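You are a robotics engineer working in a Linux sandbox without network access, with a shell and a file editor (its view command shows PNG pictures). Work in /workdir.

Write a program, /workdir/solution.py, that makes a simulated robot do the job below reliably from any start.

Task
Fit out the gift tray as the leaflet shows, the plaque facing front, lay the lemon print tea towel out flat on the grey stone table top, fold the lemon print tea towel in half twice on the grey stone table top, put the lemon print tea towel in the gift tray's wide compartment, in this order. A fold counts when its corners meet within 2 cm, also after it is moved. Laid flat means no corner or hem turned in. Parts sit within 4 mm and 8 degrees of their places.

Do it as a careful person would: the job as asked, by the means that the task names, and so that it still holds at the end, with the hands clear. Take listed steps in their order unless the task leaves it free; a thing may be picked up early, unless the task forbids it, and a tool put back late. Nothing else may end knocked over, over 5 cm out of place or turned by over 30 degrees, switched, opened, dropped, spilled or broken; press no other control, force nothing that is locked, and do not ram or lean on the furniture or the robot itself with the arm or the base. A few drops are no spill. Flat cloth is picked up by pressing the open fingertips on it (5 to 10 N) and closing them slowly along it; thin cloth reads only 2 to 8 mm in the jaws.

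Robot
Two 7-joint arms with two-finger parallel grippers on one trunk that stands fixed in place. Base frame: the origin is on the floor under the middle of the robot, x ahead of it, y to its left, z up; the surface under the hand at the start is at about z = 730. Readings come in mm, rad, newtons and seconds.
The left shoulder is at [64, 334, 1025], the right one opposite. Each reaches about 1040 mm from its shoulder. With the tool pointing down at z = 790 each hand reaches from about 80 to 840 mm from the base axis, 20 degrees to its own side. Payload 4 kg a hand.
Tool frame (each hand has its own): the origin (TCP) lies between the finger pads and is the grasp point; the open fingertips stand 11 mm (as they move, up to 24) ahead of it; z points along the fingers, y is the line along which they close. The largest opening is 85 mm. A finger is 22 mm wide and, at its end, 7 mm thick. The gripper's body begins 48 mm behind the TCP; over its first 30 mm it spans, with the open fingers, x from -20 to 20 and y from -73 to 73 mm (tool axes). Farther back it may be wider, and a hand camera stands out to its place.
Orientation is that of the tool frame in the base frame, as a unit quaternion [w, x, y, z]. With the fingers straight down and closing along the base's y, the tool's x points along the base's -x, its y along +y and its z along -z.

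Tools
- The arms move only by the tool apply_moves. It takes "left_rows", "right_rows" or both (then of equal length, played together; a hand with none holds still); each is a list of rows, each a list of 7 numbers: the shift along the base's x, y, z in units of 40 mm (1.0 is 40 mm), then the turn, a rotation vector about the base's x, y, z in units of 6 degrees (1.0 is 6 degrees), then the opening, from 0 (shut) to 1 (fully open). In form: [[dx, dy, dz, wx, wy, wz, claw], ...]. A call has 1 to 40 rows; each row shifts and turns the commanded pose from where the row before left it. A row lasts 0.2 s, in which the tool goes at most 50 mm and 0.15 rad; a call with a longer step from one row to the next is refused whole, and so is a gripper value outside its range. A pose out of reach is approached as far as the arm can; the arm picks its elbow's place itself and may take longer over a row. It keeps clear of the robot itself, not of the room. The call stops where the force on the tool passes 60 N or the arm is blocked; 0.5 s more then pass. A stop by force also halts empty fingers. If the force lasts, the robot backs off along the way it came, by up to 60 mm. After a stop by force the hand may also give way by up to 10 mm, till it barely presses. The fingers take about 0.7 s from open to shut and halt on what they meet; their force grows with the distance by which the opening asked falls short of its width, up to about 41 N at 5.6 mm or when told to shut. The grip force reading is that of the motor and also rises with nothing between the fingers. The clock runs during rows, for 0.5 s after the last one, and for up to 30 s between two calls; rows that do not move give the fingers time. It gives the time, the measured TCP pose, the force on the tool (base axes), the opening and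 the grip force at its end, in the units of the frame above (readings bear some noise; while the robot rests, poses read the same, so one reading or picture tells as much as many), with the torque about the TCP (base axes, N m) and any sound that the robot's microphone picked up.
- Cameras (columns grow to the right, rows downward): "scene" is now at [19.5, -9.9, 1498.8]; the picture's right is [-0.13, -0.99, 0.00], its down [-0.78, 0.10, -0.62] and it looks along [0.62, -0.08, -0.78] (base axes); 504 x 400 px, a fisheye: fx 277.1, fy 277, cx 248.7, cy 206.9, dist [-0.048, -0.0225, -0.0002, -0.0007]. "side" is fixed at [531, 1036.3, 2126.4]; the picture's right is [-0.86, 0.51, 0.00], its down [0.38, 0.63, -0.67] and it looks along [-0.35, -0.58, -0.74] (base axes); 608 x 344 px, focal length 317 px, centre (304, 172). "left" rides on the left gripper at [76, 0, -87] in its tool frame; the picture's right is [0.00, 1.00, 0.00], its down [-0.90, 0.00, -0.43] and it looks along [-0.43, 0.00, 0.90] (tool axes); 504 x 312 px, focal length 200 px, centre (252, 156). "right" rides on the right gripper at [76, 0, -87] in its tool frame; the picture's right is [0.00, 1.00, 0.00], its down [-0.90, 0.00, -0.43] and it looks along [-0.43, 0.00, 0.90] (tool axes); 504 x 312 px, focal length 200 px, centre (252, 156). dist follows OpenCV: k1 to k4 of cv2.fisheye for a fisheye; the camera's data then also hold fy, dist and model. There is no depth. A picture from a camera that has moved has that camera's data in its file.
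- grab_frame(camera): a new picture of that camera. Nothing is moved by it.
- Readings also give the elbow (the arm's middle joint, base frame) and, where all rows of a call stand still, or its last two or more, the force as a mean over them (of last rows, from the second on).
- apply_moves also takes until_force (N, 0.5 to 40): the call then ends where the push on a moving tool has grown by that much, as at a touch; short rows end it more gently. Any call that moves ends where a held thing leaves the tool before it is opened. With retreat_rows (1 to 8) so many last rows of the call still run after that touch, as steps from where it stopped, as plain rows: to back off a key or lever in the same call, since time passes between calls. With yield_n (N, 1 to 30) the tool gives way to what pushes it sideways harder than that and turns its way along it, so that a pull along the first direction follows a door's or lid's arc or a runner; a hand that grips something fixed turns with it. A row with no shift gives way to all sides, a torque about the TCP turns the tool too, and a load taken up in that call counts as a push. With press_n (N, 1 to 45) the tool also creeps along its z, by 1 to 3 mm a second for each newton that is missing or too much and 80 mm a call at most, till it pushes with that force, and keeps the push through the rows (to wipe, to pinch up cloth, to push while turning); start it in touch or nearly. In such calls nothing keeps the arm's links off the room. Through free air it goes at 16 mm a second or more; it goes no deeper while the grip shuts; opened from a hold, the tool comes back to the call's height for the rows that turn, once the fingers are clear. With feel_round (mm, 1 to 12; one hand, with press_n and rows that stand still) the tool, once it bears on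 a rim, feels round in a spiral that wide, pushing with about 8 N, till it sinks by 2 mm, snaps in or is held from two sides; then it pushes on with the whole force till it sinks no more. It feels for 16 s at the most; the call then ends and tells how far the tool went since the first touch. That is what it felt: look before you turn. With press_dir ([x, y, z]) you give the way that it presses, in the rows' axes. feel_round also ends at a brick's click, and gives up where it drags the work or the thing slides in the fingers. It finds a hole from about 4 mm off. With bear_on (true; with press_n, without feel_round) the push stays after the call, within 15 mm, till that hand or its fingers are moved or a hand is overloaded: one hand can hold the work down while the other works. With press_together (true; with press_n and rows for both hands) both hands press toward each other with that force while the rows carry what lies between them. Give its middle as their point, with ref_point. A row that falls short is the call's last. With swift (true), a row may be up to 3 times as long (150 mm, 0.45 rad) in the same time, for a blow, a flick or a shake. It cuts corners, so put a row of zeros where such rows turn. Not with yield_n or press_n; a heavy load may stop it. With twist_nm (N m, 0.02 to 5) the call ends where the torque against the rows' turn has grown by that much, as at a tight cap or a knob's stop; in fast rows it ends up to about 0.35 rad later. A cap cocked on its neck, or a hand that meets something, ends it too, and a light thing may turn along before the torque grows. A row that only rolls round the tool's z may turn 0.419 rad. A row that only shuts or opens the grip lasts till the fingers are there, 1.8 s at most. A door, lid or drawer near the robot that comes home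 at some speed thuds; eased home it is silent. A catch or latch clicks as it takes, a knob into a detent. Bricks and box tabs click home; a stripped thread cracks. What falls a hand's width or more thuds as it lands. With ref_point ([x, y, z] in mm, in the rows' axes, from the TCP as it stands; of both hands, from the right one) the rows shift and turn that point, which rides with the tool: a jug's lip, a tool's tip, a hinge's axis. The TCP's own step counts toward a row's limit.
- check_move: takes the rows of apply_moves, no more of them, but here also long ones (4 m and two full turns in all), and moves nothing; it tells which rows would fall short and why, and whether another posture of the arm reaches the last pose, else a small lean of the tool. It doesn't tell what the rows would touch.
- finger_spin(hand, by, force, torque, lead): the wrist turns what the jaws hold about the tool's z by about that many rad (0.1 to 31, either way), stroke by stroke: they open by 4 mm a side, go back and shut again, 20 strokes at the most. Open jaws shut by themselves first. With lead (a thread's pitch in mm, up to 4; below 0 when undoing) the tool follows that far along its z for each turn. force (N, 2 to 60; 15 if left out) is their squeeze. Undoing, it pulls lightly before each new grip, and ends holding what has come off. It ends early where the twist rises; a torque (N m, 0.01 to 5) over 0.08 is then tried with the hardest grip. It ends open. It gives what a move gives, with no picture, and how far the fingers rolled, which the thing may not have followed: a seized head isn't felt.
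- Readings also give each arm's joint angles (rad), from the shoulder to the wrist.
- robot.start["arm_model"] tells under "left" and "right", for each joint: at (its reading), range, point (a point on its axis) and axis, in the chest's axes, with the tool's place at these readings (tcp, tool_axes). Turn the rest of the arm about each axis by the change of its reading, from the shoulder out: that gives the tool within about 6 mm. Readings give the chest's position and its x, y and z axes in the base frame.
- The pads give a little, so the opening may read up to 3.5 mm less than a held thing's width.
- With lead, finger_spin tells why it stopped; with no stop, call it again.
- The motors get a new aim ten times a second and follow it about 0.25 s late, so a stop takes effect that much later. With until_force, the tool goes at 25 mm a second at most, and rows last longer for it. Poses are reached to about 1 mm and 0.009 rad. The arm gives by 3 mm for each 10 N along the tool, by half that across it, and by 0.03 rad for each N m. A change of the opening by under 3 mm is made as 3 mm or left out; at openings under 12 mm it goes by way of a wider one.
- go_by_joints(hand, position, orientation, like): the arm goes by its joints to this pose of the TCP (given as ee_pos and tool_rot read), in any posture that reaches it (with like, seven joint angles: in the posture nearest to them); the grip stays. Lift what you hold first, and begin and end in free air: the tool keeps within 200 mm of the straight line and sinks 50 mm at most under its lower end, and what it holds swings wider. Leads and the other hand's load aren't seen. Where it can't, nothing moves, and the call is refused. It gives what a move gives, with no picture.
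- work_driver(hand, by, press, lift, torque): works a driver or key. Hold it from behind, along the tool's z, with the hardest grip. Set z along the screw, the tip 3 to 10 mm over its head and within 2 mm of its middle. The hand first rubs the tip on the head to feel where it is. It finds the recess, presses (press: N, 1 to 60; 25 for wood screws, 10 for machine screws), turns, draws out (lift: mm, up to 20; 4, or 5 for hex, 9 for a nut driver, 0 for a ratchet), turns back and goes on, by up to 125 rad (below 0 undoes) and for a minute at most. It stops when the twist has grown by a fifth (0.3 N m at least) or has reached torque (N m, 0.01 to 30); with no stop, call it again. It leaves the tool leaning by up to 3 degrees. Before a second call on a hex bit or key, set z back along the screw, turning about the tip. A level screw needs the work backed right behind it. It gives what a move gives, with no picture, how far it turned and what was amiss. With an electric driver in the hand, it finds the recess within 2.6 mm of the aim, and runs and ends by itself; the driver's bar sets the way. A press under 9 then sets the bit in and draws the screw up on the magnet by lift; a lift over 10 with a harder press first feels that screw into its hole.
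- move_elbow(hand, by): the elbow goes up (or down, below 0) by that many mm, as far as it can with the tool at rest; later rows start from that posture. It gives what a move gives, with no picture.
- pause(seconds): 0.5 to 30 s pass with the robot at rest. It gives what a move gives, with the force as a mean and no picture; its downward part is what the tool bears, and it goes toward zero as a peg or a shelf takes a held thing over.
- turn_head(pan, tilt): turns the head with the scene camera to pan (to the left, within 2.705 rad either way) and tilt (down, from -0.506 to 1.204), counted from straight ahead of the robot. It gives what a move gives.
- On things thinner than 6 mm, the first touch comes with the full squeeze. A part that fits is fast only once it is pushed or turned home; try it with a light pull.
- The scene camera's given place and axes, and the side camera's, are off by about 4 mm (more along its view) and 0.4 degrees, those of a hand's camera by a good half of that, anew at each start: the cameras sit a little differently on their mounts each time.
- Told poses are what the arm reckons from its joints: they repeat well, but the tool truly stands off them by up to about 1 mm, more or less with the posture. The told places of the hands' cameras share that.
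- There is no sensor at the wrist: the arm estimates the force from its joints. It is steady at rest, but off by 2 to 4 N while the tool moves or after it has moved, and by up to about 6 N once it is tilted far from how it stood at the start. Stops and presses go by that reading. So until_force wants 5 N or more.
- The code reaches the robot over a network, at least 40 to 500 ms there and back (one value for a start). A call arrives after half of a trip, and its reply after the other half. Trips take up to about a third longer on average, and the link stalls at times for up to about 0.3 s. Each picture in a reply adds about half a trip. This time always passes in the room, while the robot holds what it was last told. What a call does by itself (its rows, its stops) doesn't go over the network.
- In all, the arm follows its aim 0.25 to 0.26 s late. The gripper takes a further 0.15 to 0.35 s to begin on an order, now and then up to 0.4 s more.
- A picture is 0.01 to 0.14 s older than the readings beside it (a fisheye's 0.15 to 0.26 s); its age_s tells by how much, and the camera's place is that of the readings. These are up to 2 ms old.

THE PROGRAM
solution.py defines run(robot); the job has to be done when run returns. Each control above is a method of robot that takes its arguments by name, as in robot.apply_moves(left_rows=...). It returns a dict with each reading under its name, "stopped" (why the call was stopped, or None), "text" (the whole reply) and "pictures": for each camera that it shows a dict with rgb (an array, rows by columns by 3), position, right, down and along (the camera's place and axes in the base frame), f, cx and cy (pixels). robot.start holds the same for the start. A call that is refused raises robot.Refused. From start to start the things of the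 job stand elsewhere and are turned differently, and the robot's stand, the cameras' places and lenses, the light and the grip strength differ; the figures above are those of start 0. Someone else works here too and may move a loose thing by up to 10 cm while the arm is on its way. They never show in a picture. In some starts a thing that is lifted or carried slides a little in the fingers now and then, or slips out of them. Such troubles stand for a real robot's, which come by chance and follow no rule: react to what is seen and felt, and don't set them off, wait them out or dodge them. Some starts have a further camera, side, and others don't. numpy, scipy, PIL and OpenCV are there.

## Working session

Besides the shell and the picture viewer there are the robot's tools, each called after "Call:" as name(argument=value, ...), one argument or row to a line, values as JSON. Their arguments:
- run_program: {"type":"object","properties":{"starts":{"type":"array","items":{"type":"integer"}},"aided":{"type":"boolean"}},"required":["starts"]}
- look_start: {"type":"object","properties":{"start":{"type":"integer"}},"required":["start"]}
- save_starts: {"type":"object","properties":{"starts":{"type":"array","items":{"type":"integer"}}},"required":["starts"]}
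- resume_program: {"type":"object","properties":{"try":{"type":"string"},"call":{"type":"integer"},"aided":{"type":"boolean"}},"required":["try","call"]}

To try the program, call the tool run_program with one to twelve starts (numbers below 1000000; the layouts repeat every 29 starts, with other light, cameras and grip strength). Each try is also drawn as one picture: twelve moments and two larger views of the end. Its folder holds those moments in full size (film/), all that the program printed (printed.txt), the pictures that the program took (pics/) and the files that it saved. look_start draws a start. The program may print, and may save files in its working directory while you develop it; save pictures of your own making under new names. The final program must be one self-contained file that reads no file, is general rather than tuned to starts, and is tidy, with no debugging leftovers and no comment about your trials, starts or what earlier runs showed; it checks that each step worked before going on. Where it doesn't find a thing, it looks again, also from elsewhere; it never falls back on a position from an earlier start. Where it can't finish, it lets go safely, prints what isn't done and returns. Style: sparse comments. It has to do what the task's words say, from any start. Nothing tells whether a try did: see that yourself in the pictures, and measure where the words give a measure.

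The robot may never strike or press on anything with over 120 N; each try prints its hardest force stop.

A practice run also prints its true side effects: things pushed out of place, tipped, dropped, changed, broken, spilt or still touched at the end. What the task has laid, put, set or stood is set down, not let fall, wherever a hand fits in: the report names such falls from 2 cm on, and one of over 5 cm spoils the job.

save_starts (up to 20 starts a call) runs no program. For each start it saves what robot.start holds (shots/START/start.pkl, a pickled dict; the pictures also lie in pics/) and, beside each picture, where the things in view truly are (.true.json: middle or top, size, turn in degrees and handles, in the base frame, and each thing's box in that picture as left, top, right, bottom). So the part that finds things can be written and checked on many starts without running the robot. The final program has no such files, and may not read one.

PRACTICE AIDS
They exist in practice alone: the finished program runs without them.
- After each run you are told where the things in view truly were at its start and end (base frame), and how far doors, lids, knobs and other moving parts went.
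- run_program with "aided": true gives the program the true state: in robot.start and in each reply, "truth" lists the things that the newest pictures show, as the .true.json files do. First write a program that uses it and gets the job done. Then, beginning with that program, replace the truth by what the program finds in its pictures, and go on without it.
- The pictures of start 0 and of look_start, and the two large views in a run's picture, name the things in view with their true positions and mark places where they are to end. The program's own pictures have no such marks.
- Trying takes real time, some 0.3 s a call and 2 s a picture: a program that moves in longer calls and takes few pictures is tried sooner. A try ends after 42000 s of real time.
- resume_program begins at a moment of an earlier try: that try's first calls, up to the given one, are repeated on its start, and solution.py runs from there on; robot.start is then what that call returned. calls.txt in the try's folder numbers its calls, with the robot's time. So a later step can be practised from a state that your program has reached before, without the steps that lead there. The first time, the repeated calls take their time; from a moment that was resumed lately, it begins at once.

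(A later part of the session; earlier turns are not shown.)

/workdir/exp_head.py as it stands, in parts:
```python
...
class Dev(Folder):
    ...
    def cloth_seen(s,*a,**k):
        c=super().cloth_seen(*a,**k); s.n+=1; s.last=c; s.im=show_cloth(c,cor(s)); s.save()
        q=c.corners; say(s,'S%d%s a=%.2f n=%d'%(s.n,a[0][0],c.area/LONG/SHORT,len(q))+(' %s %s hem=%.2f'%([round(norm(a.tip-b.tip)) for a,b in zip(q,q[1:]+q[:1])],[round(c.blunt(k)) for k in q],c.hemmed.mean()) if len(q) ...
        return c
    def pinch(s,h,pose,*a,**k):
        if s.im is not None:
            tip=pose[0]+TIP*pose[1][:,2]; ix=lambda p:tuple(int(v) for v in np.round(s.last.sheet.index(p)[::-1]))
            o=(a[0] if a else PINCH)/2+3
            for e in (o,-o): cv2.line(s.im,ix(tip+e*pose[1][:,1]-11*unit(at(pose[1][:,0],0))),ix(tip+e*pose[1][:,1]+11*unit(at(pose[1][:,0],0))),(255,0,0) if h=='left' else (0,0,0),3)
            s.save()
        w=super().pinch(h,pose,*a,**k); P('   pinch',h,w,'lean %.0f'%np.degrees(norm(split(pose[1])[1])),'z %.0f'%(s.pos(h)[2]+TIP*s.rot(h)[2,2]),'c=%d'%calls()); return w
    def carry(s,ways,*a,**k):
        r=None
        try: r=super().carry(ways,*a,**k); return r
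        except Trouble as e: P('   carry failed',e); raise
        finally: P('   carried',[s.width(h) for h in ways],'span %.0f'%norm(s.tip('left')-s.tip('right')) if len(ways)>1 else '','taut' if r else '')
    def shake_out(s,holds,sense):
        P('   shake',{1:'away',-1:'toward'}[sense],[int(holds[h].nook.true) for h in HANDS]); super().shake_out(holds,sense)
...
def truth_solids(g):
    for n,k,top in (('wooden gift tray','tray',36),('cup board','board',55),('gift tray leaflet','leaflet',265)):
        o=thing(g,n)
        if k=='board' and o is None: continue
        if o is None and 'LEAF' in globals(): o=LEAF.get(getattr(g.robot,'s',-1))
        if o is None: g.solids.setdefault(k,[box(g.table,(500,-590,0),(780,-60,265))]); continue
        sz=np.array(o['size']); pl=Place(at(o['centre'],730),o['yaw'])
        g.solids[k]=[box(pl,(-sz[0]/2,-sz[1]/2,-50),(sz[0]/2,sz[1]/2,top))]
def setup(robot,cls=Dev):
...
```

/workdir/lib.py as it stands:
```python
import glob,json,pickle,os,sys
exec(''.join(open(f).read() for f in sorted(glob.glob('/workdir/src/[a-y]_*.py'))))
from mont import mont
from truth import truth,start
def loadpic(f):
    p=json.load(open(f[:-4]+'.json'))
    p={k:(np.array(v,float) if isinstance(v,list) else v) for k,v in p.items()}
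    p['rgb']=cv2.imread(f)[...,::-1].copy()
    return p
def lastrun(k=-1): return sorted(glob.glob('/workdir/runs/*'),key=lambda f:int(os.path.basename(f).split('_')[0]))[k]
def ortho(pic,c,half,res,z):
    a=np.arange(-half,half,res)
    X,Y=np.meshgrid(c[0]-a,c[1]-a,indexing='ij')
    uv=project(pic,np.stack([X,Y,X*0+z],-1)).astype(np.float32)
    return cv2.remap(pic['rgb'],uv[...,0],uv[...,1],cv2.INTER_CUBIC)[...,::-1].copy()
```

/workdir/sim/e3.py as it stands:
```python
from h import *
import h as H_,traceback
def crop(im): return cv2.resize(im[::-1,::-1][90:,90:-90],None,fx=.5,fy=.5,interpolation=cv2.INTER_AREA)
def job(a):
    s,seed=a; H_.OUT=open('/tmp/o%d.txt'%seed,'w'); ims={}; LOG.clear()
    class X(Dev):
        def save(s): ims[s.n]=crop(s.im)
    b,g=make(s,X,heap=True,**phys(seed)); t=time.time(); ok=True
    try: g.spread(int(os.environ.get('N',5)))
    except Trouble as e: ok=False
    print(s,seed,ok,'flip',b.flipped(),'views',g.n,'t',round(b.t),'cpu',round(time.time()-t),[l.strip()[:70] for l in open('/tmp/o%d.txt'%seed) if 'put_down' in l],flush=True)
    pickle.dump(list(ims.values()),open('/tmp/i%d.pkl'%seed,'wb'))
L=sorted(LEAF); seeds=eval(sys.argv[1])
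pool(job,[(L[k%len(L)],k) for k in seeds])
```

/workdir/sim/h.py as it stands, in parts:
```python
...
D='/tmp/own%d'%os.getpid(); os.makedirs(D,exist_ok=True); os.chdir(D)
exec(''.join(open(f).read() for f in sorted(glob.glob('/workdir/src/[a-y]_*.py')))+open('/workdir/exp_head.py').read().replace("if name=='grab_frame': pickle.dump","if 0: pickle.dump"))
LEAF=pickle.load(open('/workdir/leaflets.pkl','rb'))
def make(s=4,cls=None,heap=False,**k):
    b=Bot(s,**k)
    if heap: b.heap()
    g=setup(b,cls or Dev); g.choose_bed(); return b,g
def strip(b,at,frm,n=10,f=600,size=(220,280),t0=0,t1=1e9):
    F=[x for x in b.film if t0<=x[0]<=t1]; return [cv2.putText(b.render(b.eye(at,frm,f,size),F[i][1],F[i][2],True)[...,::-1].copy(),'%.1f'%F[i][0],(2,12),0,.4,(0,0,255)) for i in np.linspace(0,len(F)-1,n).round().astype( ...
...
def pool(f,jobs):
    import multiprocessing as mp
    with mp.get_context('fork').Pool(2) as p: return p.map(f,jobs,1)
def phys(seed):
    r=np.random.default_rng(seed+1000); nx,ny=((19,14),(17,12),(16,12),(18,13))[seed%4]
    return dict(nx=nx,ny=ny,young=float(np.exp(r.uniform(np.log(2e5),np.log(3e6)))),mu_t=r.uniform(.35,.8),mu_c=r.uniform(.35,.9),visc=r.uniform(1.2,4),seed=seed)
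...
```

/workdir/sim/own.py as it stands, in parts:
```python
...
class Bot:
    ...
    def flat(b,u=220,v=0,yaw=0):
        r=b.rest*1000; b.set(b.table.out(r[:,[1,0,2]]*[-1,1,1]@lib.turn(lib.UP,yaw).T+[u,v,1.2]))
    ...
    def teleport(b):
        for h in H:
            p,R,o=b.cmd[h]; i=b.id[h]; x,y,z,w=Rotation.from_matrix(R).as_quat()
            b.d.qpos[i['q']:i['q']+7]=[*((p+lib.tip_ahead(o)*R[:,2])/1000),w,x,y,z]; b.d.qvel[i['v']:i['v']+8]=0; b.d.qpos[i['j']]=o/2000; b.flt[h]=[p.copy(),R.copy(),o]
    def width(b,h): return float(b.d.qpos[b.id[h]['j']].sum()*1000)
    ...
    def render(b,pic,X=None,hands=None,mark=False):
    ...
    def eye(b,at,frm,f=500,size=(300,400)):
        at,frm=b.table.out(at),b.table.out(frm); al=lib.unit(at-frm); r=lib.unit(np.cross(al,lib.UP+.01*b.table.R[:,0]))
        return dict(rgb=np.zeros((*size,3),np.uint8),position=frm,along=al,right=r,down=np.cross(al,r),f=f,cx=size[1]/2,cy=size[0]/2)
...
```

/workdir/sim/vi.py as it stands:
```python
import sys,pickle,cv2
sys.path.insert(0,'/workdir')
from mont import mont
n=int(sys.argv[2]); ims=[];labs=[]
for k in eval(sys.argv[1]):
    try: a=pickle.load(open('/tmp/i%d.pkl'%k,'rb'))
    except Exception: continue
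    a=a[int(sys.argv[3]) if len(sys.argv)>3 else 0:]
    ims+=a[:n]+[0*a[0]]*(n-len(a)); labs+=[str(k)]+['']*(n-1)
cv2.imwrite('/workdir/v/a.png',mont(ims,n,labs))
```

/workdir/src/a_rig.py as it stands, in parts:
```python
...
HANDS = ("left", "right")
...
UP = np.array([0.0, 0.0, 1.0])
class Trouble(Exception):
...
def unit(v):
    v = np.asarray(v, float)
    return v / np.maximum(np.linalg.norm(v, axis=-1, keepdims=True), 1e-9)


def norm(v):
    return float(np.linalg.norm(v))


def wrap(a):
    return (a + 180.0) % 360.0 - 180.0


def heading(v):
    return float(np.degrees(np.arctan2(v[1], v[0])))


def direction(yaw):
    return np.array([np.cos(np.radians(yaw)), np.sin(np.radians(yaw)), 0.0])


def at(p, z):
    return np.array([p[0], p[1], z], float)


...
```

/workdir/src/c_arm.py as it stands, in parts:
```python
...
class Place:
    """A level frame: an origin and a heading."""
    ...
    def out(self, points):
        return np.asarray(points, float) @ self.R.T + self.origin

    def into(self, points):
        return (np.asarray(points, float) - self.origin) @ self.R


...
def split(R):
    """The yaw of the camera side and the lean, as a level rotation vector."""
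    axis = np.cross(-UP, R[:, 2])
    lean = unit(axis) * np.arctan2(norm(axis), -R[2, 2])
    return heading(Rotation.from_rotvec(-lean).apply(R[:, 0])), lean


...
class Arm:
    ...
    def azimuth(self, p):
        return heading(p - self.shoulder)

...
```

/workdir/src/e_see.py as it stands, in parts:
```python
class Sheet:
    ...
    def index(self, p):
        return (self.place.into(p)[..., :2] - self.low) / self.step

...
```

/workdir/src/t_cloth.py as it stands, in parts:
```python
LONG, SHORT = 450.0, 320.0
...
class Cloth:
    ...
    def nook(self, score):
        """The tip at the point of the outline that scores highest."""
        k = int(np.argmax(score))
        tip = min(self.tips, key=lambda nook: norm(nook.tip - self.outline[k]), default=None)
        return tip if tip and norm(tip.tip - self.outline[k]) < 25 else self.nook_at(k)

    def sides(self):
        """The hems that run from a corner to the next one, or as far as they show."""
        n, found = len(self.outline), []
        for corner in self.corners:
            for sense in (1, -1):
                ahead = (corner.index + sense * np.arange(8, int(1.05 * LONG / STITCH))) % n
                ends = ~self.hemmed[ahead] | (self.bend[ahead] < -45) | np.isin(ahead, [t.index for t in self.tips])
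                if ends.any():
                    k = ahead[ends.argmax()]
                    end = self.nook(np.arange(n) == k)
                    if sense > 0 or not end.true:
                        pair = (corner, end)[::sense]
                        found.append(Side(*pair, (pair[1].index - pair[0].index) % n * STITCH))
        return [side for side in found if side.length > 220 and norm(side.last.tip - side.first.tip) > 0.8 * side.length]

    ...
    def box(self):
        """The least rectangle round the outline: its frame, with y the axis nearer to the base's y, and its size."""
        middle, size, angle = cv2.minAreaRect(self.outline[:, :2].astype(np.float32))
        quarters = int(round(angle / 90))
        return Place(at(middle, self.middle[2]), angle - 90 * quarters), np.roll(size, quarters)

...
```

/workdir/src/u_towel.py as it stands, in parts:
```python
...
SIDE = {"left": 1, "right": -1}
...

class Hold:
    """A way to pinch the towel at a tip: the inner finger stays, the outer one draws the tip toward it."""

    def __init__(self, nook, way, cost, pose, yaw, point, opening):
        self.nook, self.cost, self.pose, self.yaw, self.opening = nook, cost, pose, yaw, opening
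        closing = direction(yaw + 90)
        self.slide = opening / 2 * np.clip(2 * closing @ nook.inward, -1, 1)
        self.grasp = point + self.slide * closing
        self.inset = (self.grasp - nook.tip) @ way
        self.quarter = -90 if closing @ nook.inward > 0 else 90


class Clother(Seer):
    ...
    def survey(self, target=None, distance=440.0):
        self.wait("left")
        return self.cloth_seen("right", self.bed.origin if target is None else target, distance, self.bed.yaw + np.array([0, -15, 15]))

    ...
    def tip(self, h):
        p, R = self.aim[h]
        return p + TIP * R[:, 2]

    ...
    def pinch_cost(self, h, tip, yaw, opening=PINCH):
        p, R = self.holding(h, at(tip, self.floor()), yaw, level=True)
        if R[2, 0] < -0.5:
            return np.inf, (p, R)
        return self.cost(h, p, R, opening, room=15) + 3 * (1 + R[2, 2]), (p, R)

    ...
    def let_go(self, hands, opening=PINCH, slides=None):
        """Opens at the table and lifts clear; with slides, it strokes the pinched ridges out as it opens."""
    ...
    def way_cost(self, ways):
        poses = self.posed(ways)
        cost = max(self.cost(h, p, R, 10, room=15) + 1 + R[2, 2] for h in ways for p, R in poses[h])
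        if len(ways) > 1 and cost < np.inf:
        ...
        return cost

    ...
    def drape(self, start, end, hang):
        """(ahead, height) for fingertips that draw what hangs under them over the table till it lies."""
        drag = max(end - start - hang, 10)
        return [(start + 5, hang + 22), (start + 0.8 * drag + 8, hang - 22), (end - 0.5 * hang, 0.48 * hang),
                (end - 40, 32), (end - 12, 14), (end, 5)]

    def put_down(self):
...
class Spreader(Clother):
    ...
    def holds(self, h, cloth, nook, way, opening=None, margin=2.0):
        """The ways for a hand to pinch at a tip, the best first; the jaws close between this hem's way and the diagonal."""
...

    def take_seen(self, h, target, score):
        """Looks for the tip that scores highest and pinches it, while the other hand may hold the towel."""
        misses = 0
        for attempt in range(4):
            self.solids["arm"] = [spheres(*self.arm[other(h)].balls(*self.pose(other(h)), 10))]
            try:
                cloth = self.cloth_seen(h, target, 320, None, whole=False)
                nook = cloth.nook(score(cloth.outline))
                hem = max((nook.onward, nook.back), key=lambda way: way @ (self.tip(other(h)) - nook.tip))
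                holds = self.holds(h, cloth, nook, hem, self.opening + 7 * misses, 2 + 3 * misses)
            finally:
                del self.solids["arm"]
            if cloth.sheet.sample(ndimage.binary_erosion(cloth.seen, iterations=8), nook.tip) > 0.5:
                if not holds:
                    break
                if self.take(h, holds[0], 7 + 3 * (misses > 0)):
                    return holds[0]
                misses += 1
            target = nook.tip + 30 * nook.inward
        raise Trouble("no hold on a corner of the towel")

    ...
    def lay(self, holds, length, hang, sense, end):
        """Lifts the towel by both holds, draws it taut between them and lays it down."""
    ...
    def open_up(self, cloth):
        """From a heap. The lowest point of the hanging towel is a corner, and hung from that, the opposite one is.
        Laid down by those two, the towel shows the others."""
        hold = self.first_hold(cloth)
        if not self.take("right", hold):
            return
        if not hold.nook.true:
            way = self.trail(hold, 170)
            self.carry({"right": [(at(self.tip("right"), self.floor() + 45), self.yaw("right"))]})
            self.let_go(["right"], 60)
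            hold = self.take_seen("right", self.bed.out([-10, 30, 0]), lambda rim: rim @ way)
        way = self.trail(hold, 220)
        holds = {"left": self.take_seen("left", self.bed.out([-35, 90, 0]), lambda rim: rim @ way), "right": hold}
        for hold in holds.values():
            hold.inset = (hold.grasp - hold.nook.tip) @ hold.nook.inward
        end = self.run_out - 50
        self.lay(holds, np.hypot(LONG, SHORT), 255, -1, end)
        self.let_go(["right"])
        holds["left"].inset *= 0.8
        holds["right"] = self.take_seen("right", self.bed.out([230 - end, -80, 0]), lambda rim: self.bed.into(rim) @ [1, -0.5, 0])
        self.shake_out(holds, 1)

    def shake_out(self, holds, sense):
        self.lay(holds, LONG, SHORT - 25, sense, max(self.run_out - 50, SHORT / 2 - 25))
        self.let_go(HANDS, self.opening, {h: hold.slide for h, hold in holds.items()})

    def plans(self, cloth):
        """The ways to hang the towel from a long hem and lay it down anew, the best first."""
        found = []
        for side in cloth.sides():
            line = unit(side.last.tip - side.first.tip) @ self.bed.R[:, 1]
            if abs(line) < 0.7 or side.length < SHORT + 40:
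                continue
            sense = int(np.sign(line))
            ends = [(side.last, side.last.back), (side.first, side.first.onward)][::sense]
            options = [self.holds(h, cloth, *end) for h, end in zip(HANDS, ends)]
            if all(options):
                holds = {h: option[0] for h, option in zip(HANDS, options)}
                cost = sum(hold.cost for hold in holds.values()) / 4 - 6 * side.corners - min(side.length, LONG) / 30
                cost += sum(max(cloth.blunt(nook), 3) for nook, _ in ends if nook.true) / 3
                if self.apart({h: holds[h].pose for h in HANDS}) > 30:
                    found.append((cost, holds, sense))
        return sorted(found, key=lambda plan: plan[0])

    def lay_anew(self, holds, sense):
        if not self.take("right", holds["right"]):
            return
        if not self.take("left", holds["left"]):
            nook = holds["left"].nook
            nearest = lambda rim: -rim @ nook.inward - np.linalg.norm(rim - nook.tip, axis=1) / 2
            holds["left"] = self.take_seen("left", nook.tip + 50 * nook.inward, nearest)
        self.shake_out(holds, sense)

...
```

View /workdir/v/a.png

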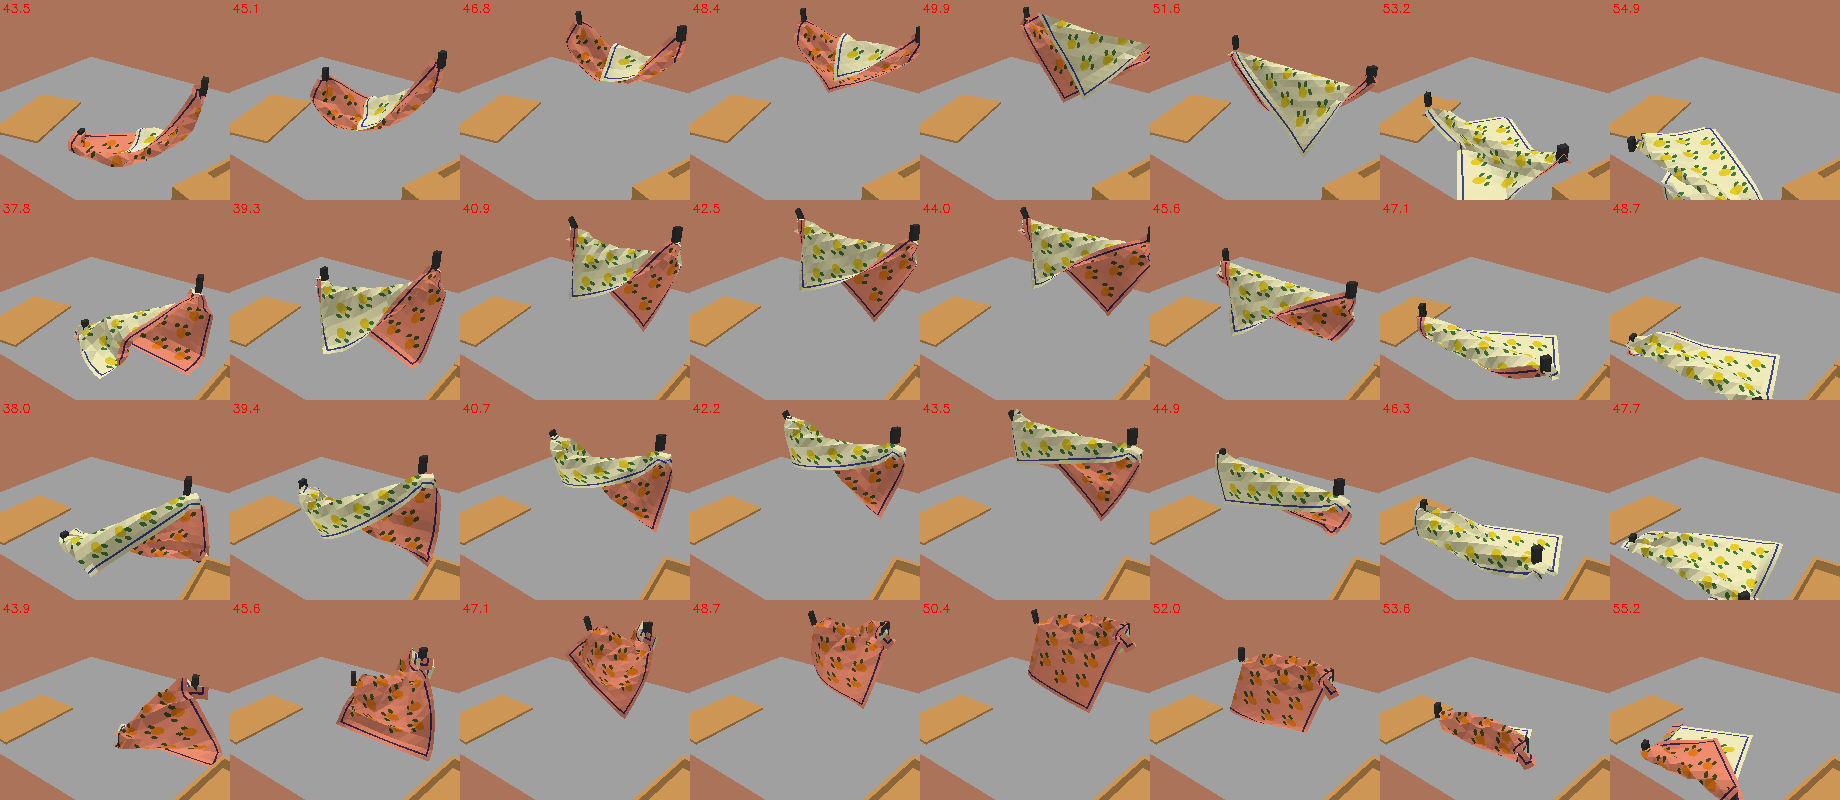

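```bash
cd /workdir && python - <<'E'
s=open('sim/own.py').read()
s=s.replace("b.flt[h]=[p.copy(),R.copy(),o]","b.flt[h]=[p.copy(),R.copy(),o]; b.F[h]=np.zeros(3)")
open('sim/own.py','w').write(s)
s=open('exp_head.py').read()
s=s.replace("('cup board','board',55)","('cup board','board',20 if 'LEAF' in globals() else 55)")
open('exp_head.py','w').write(s)
s=open('src/u_towel.py').read()
s=s.replace('''        drag = max(end - start - hang, 10)
        return [(start + 5, hang + 22), (start + 0.8 * drag + 8, hang - 22), (end - 0.5 * hang, 0.48 * hang),
                (end - 40, 32), (end - 12, 14), (end, 5)]
''','''        drag = end - start - hang
        if drag < 30:
            return [(start + 5, hang + 22), (start + 55, hang - 22), (end, 60 - drag)]
        return [(start + 5, hang + 22), (start + 0.8 * drag + 8, hang - 22), (end - 0.5 * hang, 0.48 * hang),
                (end - 40, 32), (end - 12, 14), (end, 5)]
''')
s=s.replace("def take_seen(self, h, target, score):","def take_seen(self, h, target, score, distance=320.0, yaws=None):").replace("self.cloth_seen(h, target, 320, None, whole=False)","self.cloth_seen(h, target, distance, yaws, whole=False)")
s=s.replace("            target = nook.tip + 30 * nook.inward\n","            target, distance, yaws = nook.tip + 30 * nook.inward, 320.0, None\n")
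a=s.index("        end = self.run_out - 50\n"); e=s.index("    def shake_out")
s=s[:a]+'''        self.lay(holds, np.hypot(LONG, SHORT), 255, -1, self.run_out - 50)
        inset, holds["left"].inset = holds["left"].inset, 0.8 * holds["left"].inset
        holds["right"] = self.next_corner(-0.5)
        if norm(holds["right"].nook.tip - self.tip("left")) + inset < (LONG + SHORT) / 2 - 15:
            self.lay(holds, SHORT, LONG - 25, -1, self.run_out - 40)
            holds["right"] = self.next_corner(0.6)
        self.shake_out(holds, 1)

    def next_corner(self, leftward):
        self.let_go(["right"], 60)
        return self.take_seen("right", self.bed.out([60, 0, 0]), lambda rim: self.bed.into(rim) @ [1, leftward, 0],
                              400, self.bed.yaw + np.array([0, 15, 30, 60]))

'''+s[e:]
s=s.replace("if abs(line) < 0.7 or","if abs(line) < 0.6 or")
open('src/u_towel.py','w').write(s)
E
cd sim; rm /tmp/i*.pkl; export OMP_NUM_THREADS=1 OPENBLAS_NUM_THREADS=1; (N=4 nohup python -u e3.py 'range(16)' > /tmp/e3.txt 2>&1 &) ; sleep 560; cat /tmp/e3.txt; python vi.py 'range(8)' 9
```

```text
1 1 True flip 0 views 5 t 120 cpu 37 []
0 0 False flip 1 views 6 t 195 cpu 78 []
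3 2 False flip 0 views 13 t 336 cpu 157 ['put_down no hold on a corner of the towel']
7 5 True flip 0 views 5 t 124 cpu 43 []
8 6 True flip 0 views 6 t 159 cpu 58 []
6 4 False flip 201 views 14 t 356 cpu 344 ['put_down no hold on a corner of the towel']
11 8 True flip 0 views 3 t 98 cpu 33 []
```

View /workdir/v/a.png

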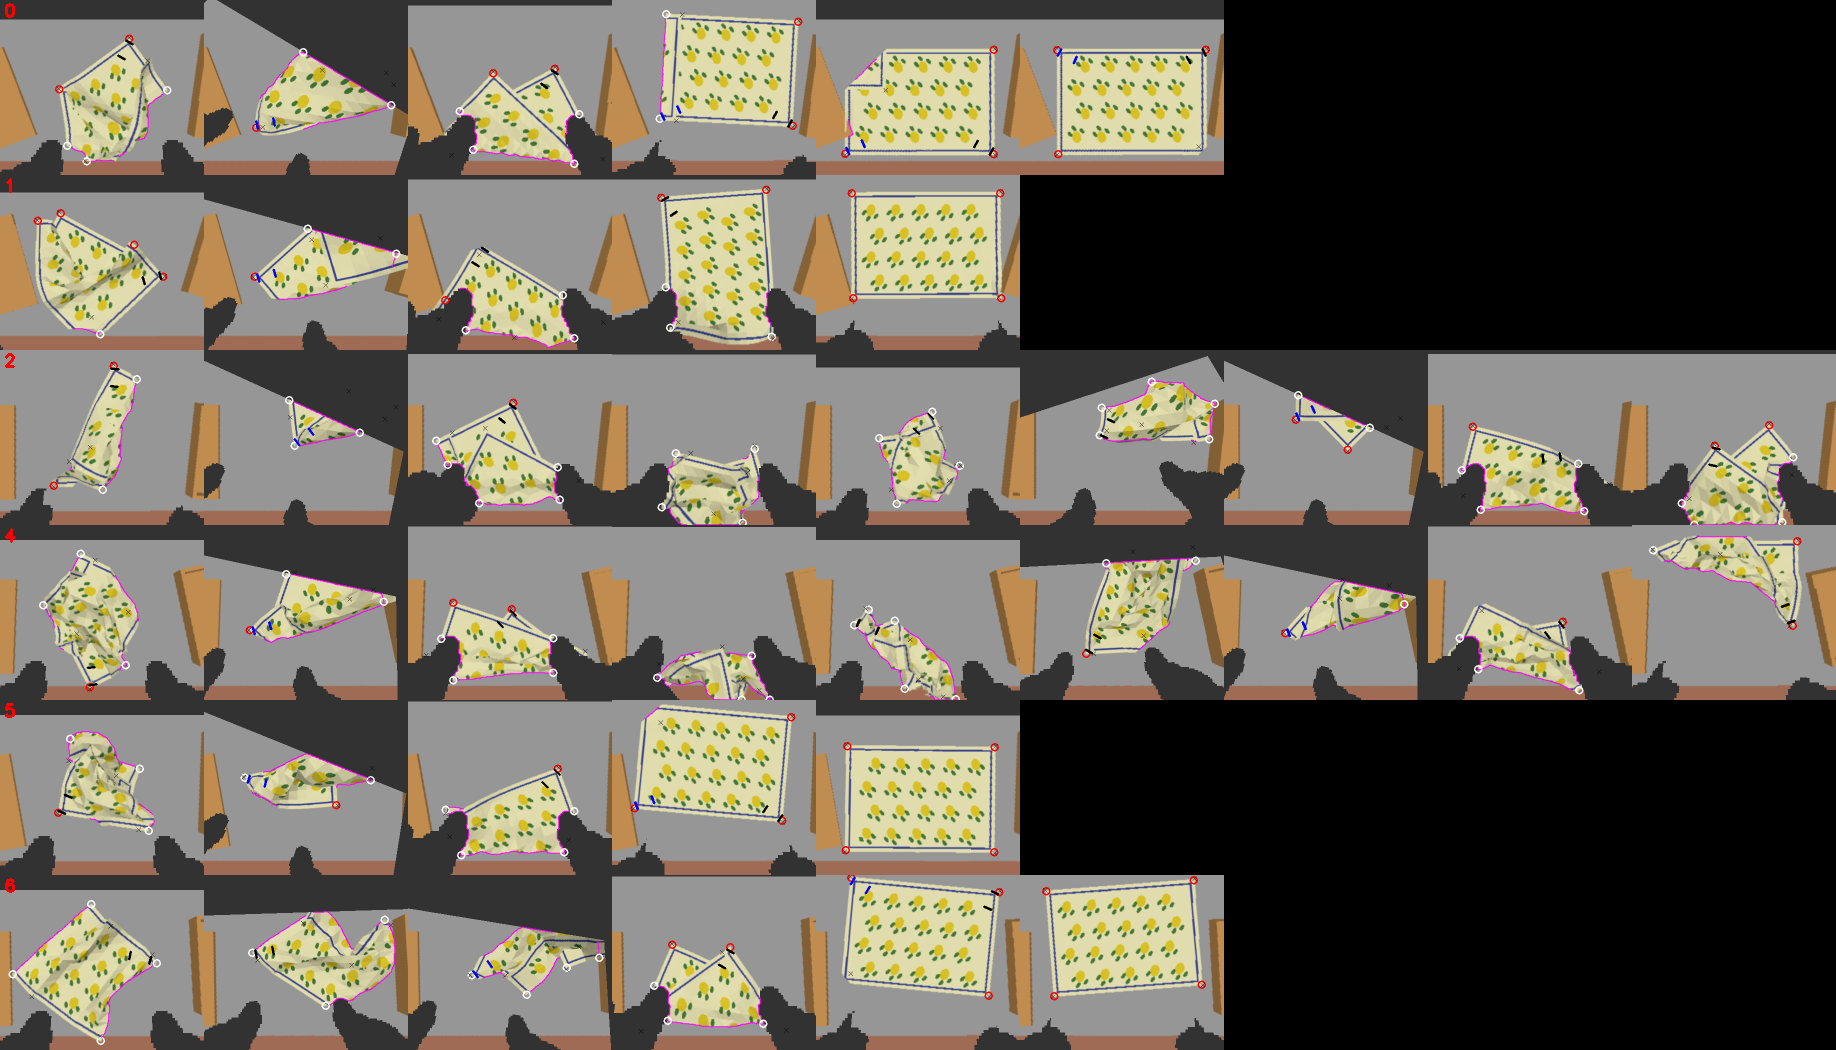

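```bash
cd /workdir && cat /tmp/e3.txt | tail -n +8; pkill -f e3.py; python - <<'E'
s=open('src/t_cloth.py').read()
s=s.replace('''    def sides(self):''','''    def best_tip(self, score):
        """The tip that scores highest; a corner of the towel that lies clear of other layers counts for more."""
        def worth(nook):
            clear = self.bend[(nook.index + np.arange(-22, 23)) % len(self.bend)].min() > -40
            return score[nook.index] + nook.true * (25 + 90 * clear)
        return max(self.corners + [self.nook(score)], key=worth)

    def sides(self):''')
open('src/t_cloth.py','w').write(s)
s=open('src/u_towel.py').read()
s=s.replace("def take_seen(self, h, target, score, distance","def take_seen(self, h, target, choose, distance").replace("nook = cloth.nook(score(cloth.outline))","nook = choose(cloth)")
s=s.replace("Looks for the tip that scores highest and pinches it","Looks, chooses a tip and pinches it")
s=s.replace("lambda rim: rim @ way)","farthest(way))")
s=s.replace("""        return self.take_seen("right", self.bed.out([60, 0, 0]), lambda rim: self.bed.into(rim) @ [1, leftward, 0],
                              400, self.bed.yaw + np.array([0, 15, 30, 60]))""","""        choose = lambda cloth: cloth.best_tip(self.bed.into(cloth.outline) @ [1, leftward, 0])
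        return self.take_seen("right", self.bed.out([30, 0, 0]), choose, 420, self.bed.yaw + np.array([0, 15, 30, 60]))""")
s=s.replace("nearest = lambda rim: -rim @ nook.inward - np.linalg.norm(rim - nook.tip, axis=1) / 2","nearest = lambda cloth: cloth.nook(-cloth.outline @ nook.inward - np.linalg.norm(cloth.outline - nook.tip, axis=1) / 2)")
s=s.replace('''class Hold:''','''def farthest(way):
    return lambda cloth: cloth.nook(cloth.outline @ way)


class Hold:''')
s=s.replace("max(self.run_out - 50, SHORT / 2 - 25))","max(self.run_out - 70 - 12 * sense, SHORT / 2 - 35))")
open('src/u_towel.py','w').write(s)
E
cat > src/v_fold.py <<'E'


class Folder(Spreader):
    """Folds the spread towel: lifted along its middle line, the halves hang evenly and are laid down together."""

    def best_pinch(self, h, point, closing, opening):
        options = [(*self.pinch_cost(h, point, yaw, opening), yaw) for yaw in heading(closing) + np.array([90, -90])]
        cost, pose, yaw = min(options, key=lambda o: o[0] + (wrap(o[2] - self.arm[h].azimuth(point)) / 140) ** 4)
        if cost == np.inf:
            raise Trouble(f"the {h} hand does not reach the towel")
        return pose

    def first_fold(self, cloth, opening=50.0):
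        corners = sorted((nook.tip for nook in cloth.corners), key=lambda tip: -self.bed.into(tip)[1])
        ends = dict(zip(HANDS, (corners[:2], corners[2:])))
        middle = np.mean(corners, 0)
        for h in HANDS[::-1]:
            point = np.mean(ends[h], 0)
            point = point + 15 * unit(middle - point)
            if self.pinch(h, self.best_pinch(h, point, ends[h][0] - ends[h][1], opening), opening) < 1.5:
                self.let_go([o for o in HANDS if self.width(o) < 20], opening, dict.fromkeys(HANDS, 0))
                return False
        hang, span = SHORT / 2 - opening / 2, norm(at(self.tip("left") - self.tip("right"), 0))
        here = -self.bed.into(middle)[0]
        path = [(here, 0.6 * hang), (here - 20, hang + 25)] + [(-100, hang + 45)] * 8 + self.drape(-100, 110, hang)
        self.carry({h: [(self.bed.out([-ahead, SIDE[h] * span / 2, height]),
                         self.yaw(h) - wrap(2 * (self.yaw(h) - self.bed.yaw - 90)) / 2) for ahead, height in path]
                    for h in HANDS}, 24)
        self.let_go(HANDS, 26)
        return True

    def second_fold(self, cloth, opening=64.0, force=9.0):
        frame, size = cloth.box()
        thick = self.pinch("right", self.best_pinch("right", frame.origin, frame.R[:, 1], opening), opening, force=force)
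        if thick < 1.5:
            self.let_go(["right"], opening, {"right": 0})
            return None
        hang = LONG / 2 - opening / 2
        lay = Place(self.bed.out([self.bed.into(frame.origin)[0], 0, 0]), frame.yaw - 90)
        path = [(0, 0.6 * hang), (-20, hang + 25)] + [(-160, hang + 55)] * 8 + self.drape(-160, 130, hang)
        self.carry({"right": [(lay.out([ahead, 0, height]), self.yaw("right")) for ahead, height in path]}, 24)
        self.let_go(["right"], 26)
        return lay

    def put_in_tray(self, cloth, lay, opening=56.0, force=9.0):
        """Pinches the pack at its last fold and drapes it along the wide compartment."""
        frame, size = cloth.box()
        ahead = frame.R[:, 1] * np.sign(frame.R[:, 1] @ lay.R[:, 0])
        line = cloth.outline - frame.origin
        edge = (line @ ahead)[abs(line @ frame.R[:, 0]) < 14].max()
        point = frame.origin + (edge - opening / 2 - 10) * ahead
        pose = self.best_pinch("right", point, ahead, opening)
        slide = -opening / 2 * np.sign(direction(split(pose[1])[0] + 90) @ ahead)
        if self.pinch("right", pose, opening, slide, force) < 1.5:
            self.let_go(["right"], opening, {"right": slide})
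            return False
        p, yaw = self.tip("right"), self.yaw("right")
        hang, options = size[1] / 2 + (p - frame.origin) @ ahead, []
        for sense in (1, -1):
            lay = Place(self.tray.out([-45, 0, 6]), self.tray.yaw + 90 * sense)
            end = hang - LONG / 4 + 2
            start = -LONG / 4 - 14
            top = lay.out([start, 0, hang + 70])
            swing = self.swing("right", p, yaw, top, yaw + lay.yaw - heading(ahead))
            off = abs(wrap(swing - lay.yaw + heading(ahead)))
            way = [(p - 0.3 * hang * ahead + 0.6 * hang * UP, yaw), (p - 0.6 * hang * ahead + (hang + 90) * UP, yaw)]
            way += [(at(way[1][0] + t * (top - way[1][0]), way[1][0][2]), yaw + t * swing) for t in (0.33, 0.67, 1)]
            way += [(top, yaw + swing)] * 8 + [(lay.out([a, 0, z]), yaw + swing) for a, z in self.drape(start, end, hang)]
            options.append((self.way_cost({"right": way}) + off / 5, way))
        self.carry({"right": min(options, key=lambda o: o[0])[1]}, 24)
        self.let_go(["right"], opening, {"right": slide})
        return True
E
python - <<'E'
s=open('/workdir/src/u_towel.py').read()
s=s.replace("if drag < 30:","if drag < 0:")
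open('/workdir/src/u_towel.py','w').write(s)
s=open('/workdir/exp_head.py').read()
s=s.replace("        g.solids[k]=[box(pl,(-sz[0]/2","        if k=='tray': g.tray=pl\n        g.solids[k]=[box(pl,(-sz[0]/2")
open('/workdir/exp_head.py','w').write(s)
E
cd sim; cat > e4.py <<'E'
from h import *
L=sorted(LEAF)
def gap(b):
    c=b.X()[b.ci]; return np.linalg.norm(c[:,None]-c,axis=-1)
def near_view(b): 
    c=b.table.into(b.X().mean(0)); return b.render(b.eye(c,c+[-250,0,700],480,(170,230)),None,None,True)[...,::-1].copy()
def job(seed):
    b,g=make(L[seed],**phys(seed)); q=b.table.into(g.bed.origin); b.flat(q[0],q[1]); t=time.time(); ims=[]; r=[]
    try:
        g.first_fold(g.survey()); ims.append(b.top(size=(170,230))); r+=[gap(b)[0,2],gap(b)[1,3]]; b.rec=[0,.1]
        lay=g.second_fold(g.survey(distance=380)); r.append(gap(b).max()); t1=b.t
        ims+=strip(b,(200,50,100),(-300,-250,350),3,400,(170,230),t0=t1-6.8,t1=t1-4)+[near_view(b)]
        g.put_in_tray(g.survey(distance=300),lay); r.append(gap(b).max()); t1=b.t; c=b.table.into(g.tray.origin)
        ims+=strip(b,c+[0,0,80],c+[-400,100,400],2,400,(170,230),t0=t1-7,t1=t1-5.5)+[near_view(b)]
    except Trouble as e: print(e)
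    print(seed,np.round(r),round(time.time()-t),flush=True)
    return ims+[0*ims[0]]*(8-len(ims))
save(sum(pool(job,eval(sys.argv[1])),[]),8)
E
export OMP_NUM_THREADS=1 OPENBLAS_NUM_THREADS=1; time timeout 570 python -u e4.py 'range(6)'
```

```text
1 [ 43.  56. 247. 244.] 55
0 [ 39.  45.  97. 275.] 121
2 [ 73.  61. 113. 143.] 66
4 [ 22.  46. 142. 149.] 131
3 [  2.   2.  47. 142.] 152
5 [131. 321. 192. 231.] 48
real	5m1.450s
user	9m28.945s
sys	0m0.455s
```

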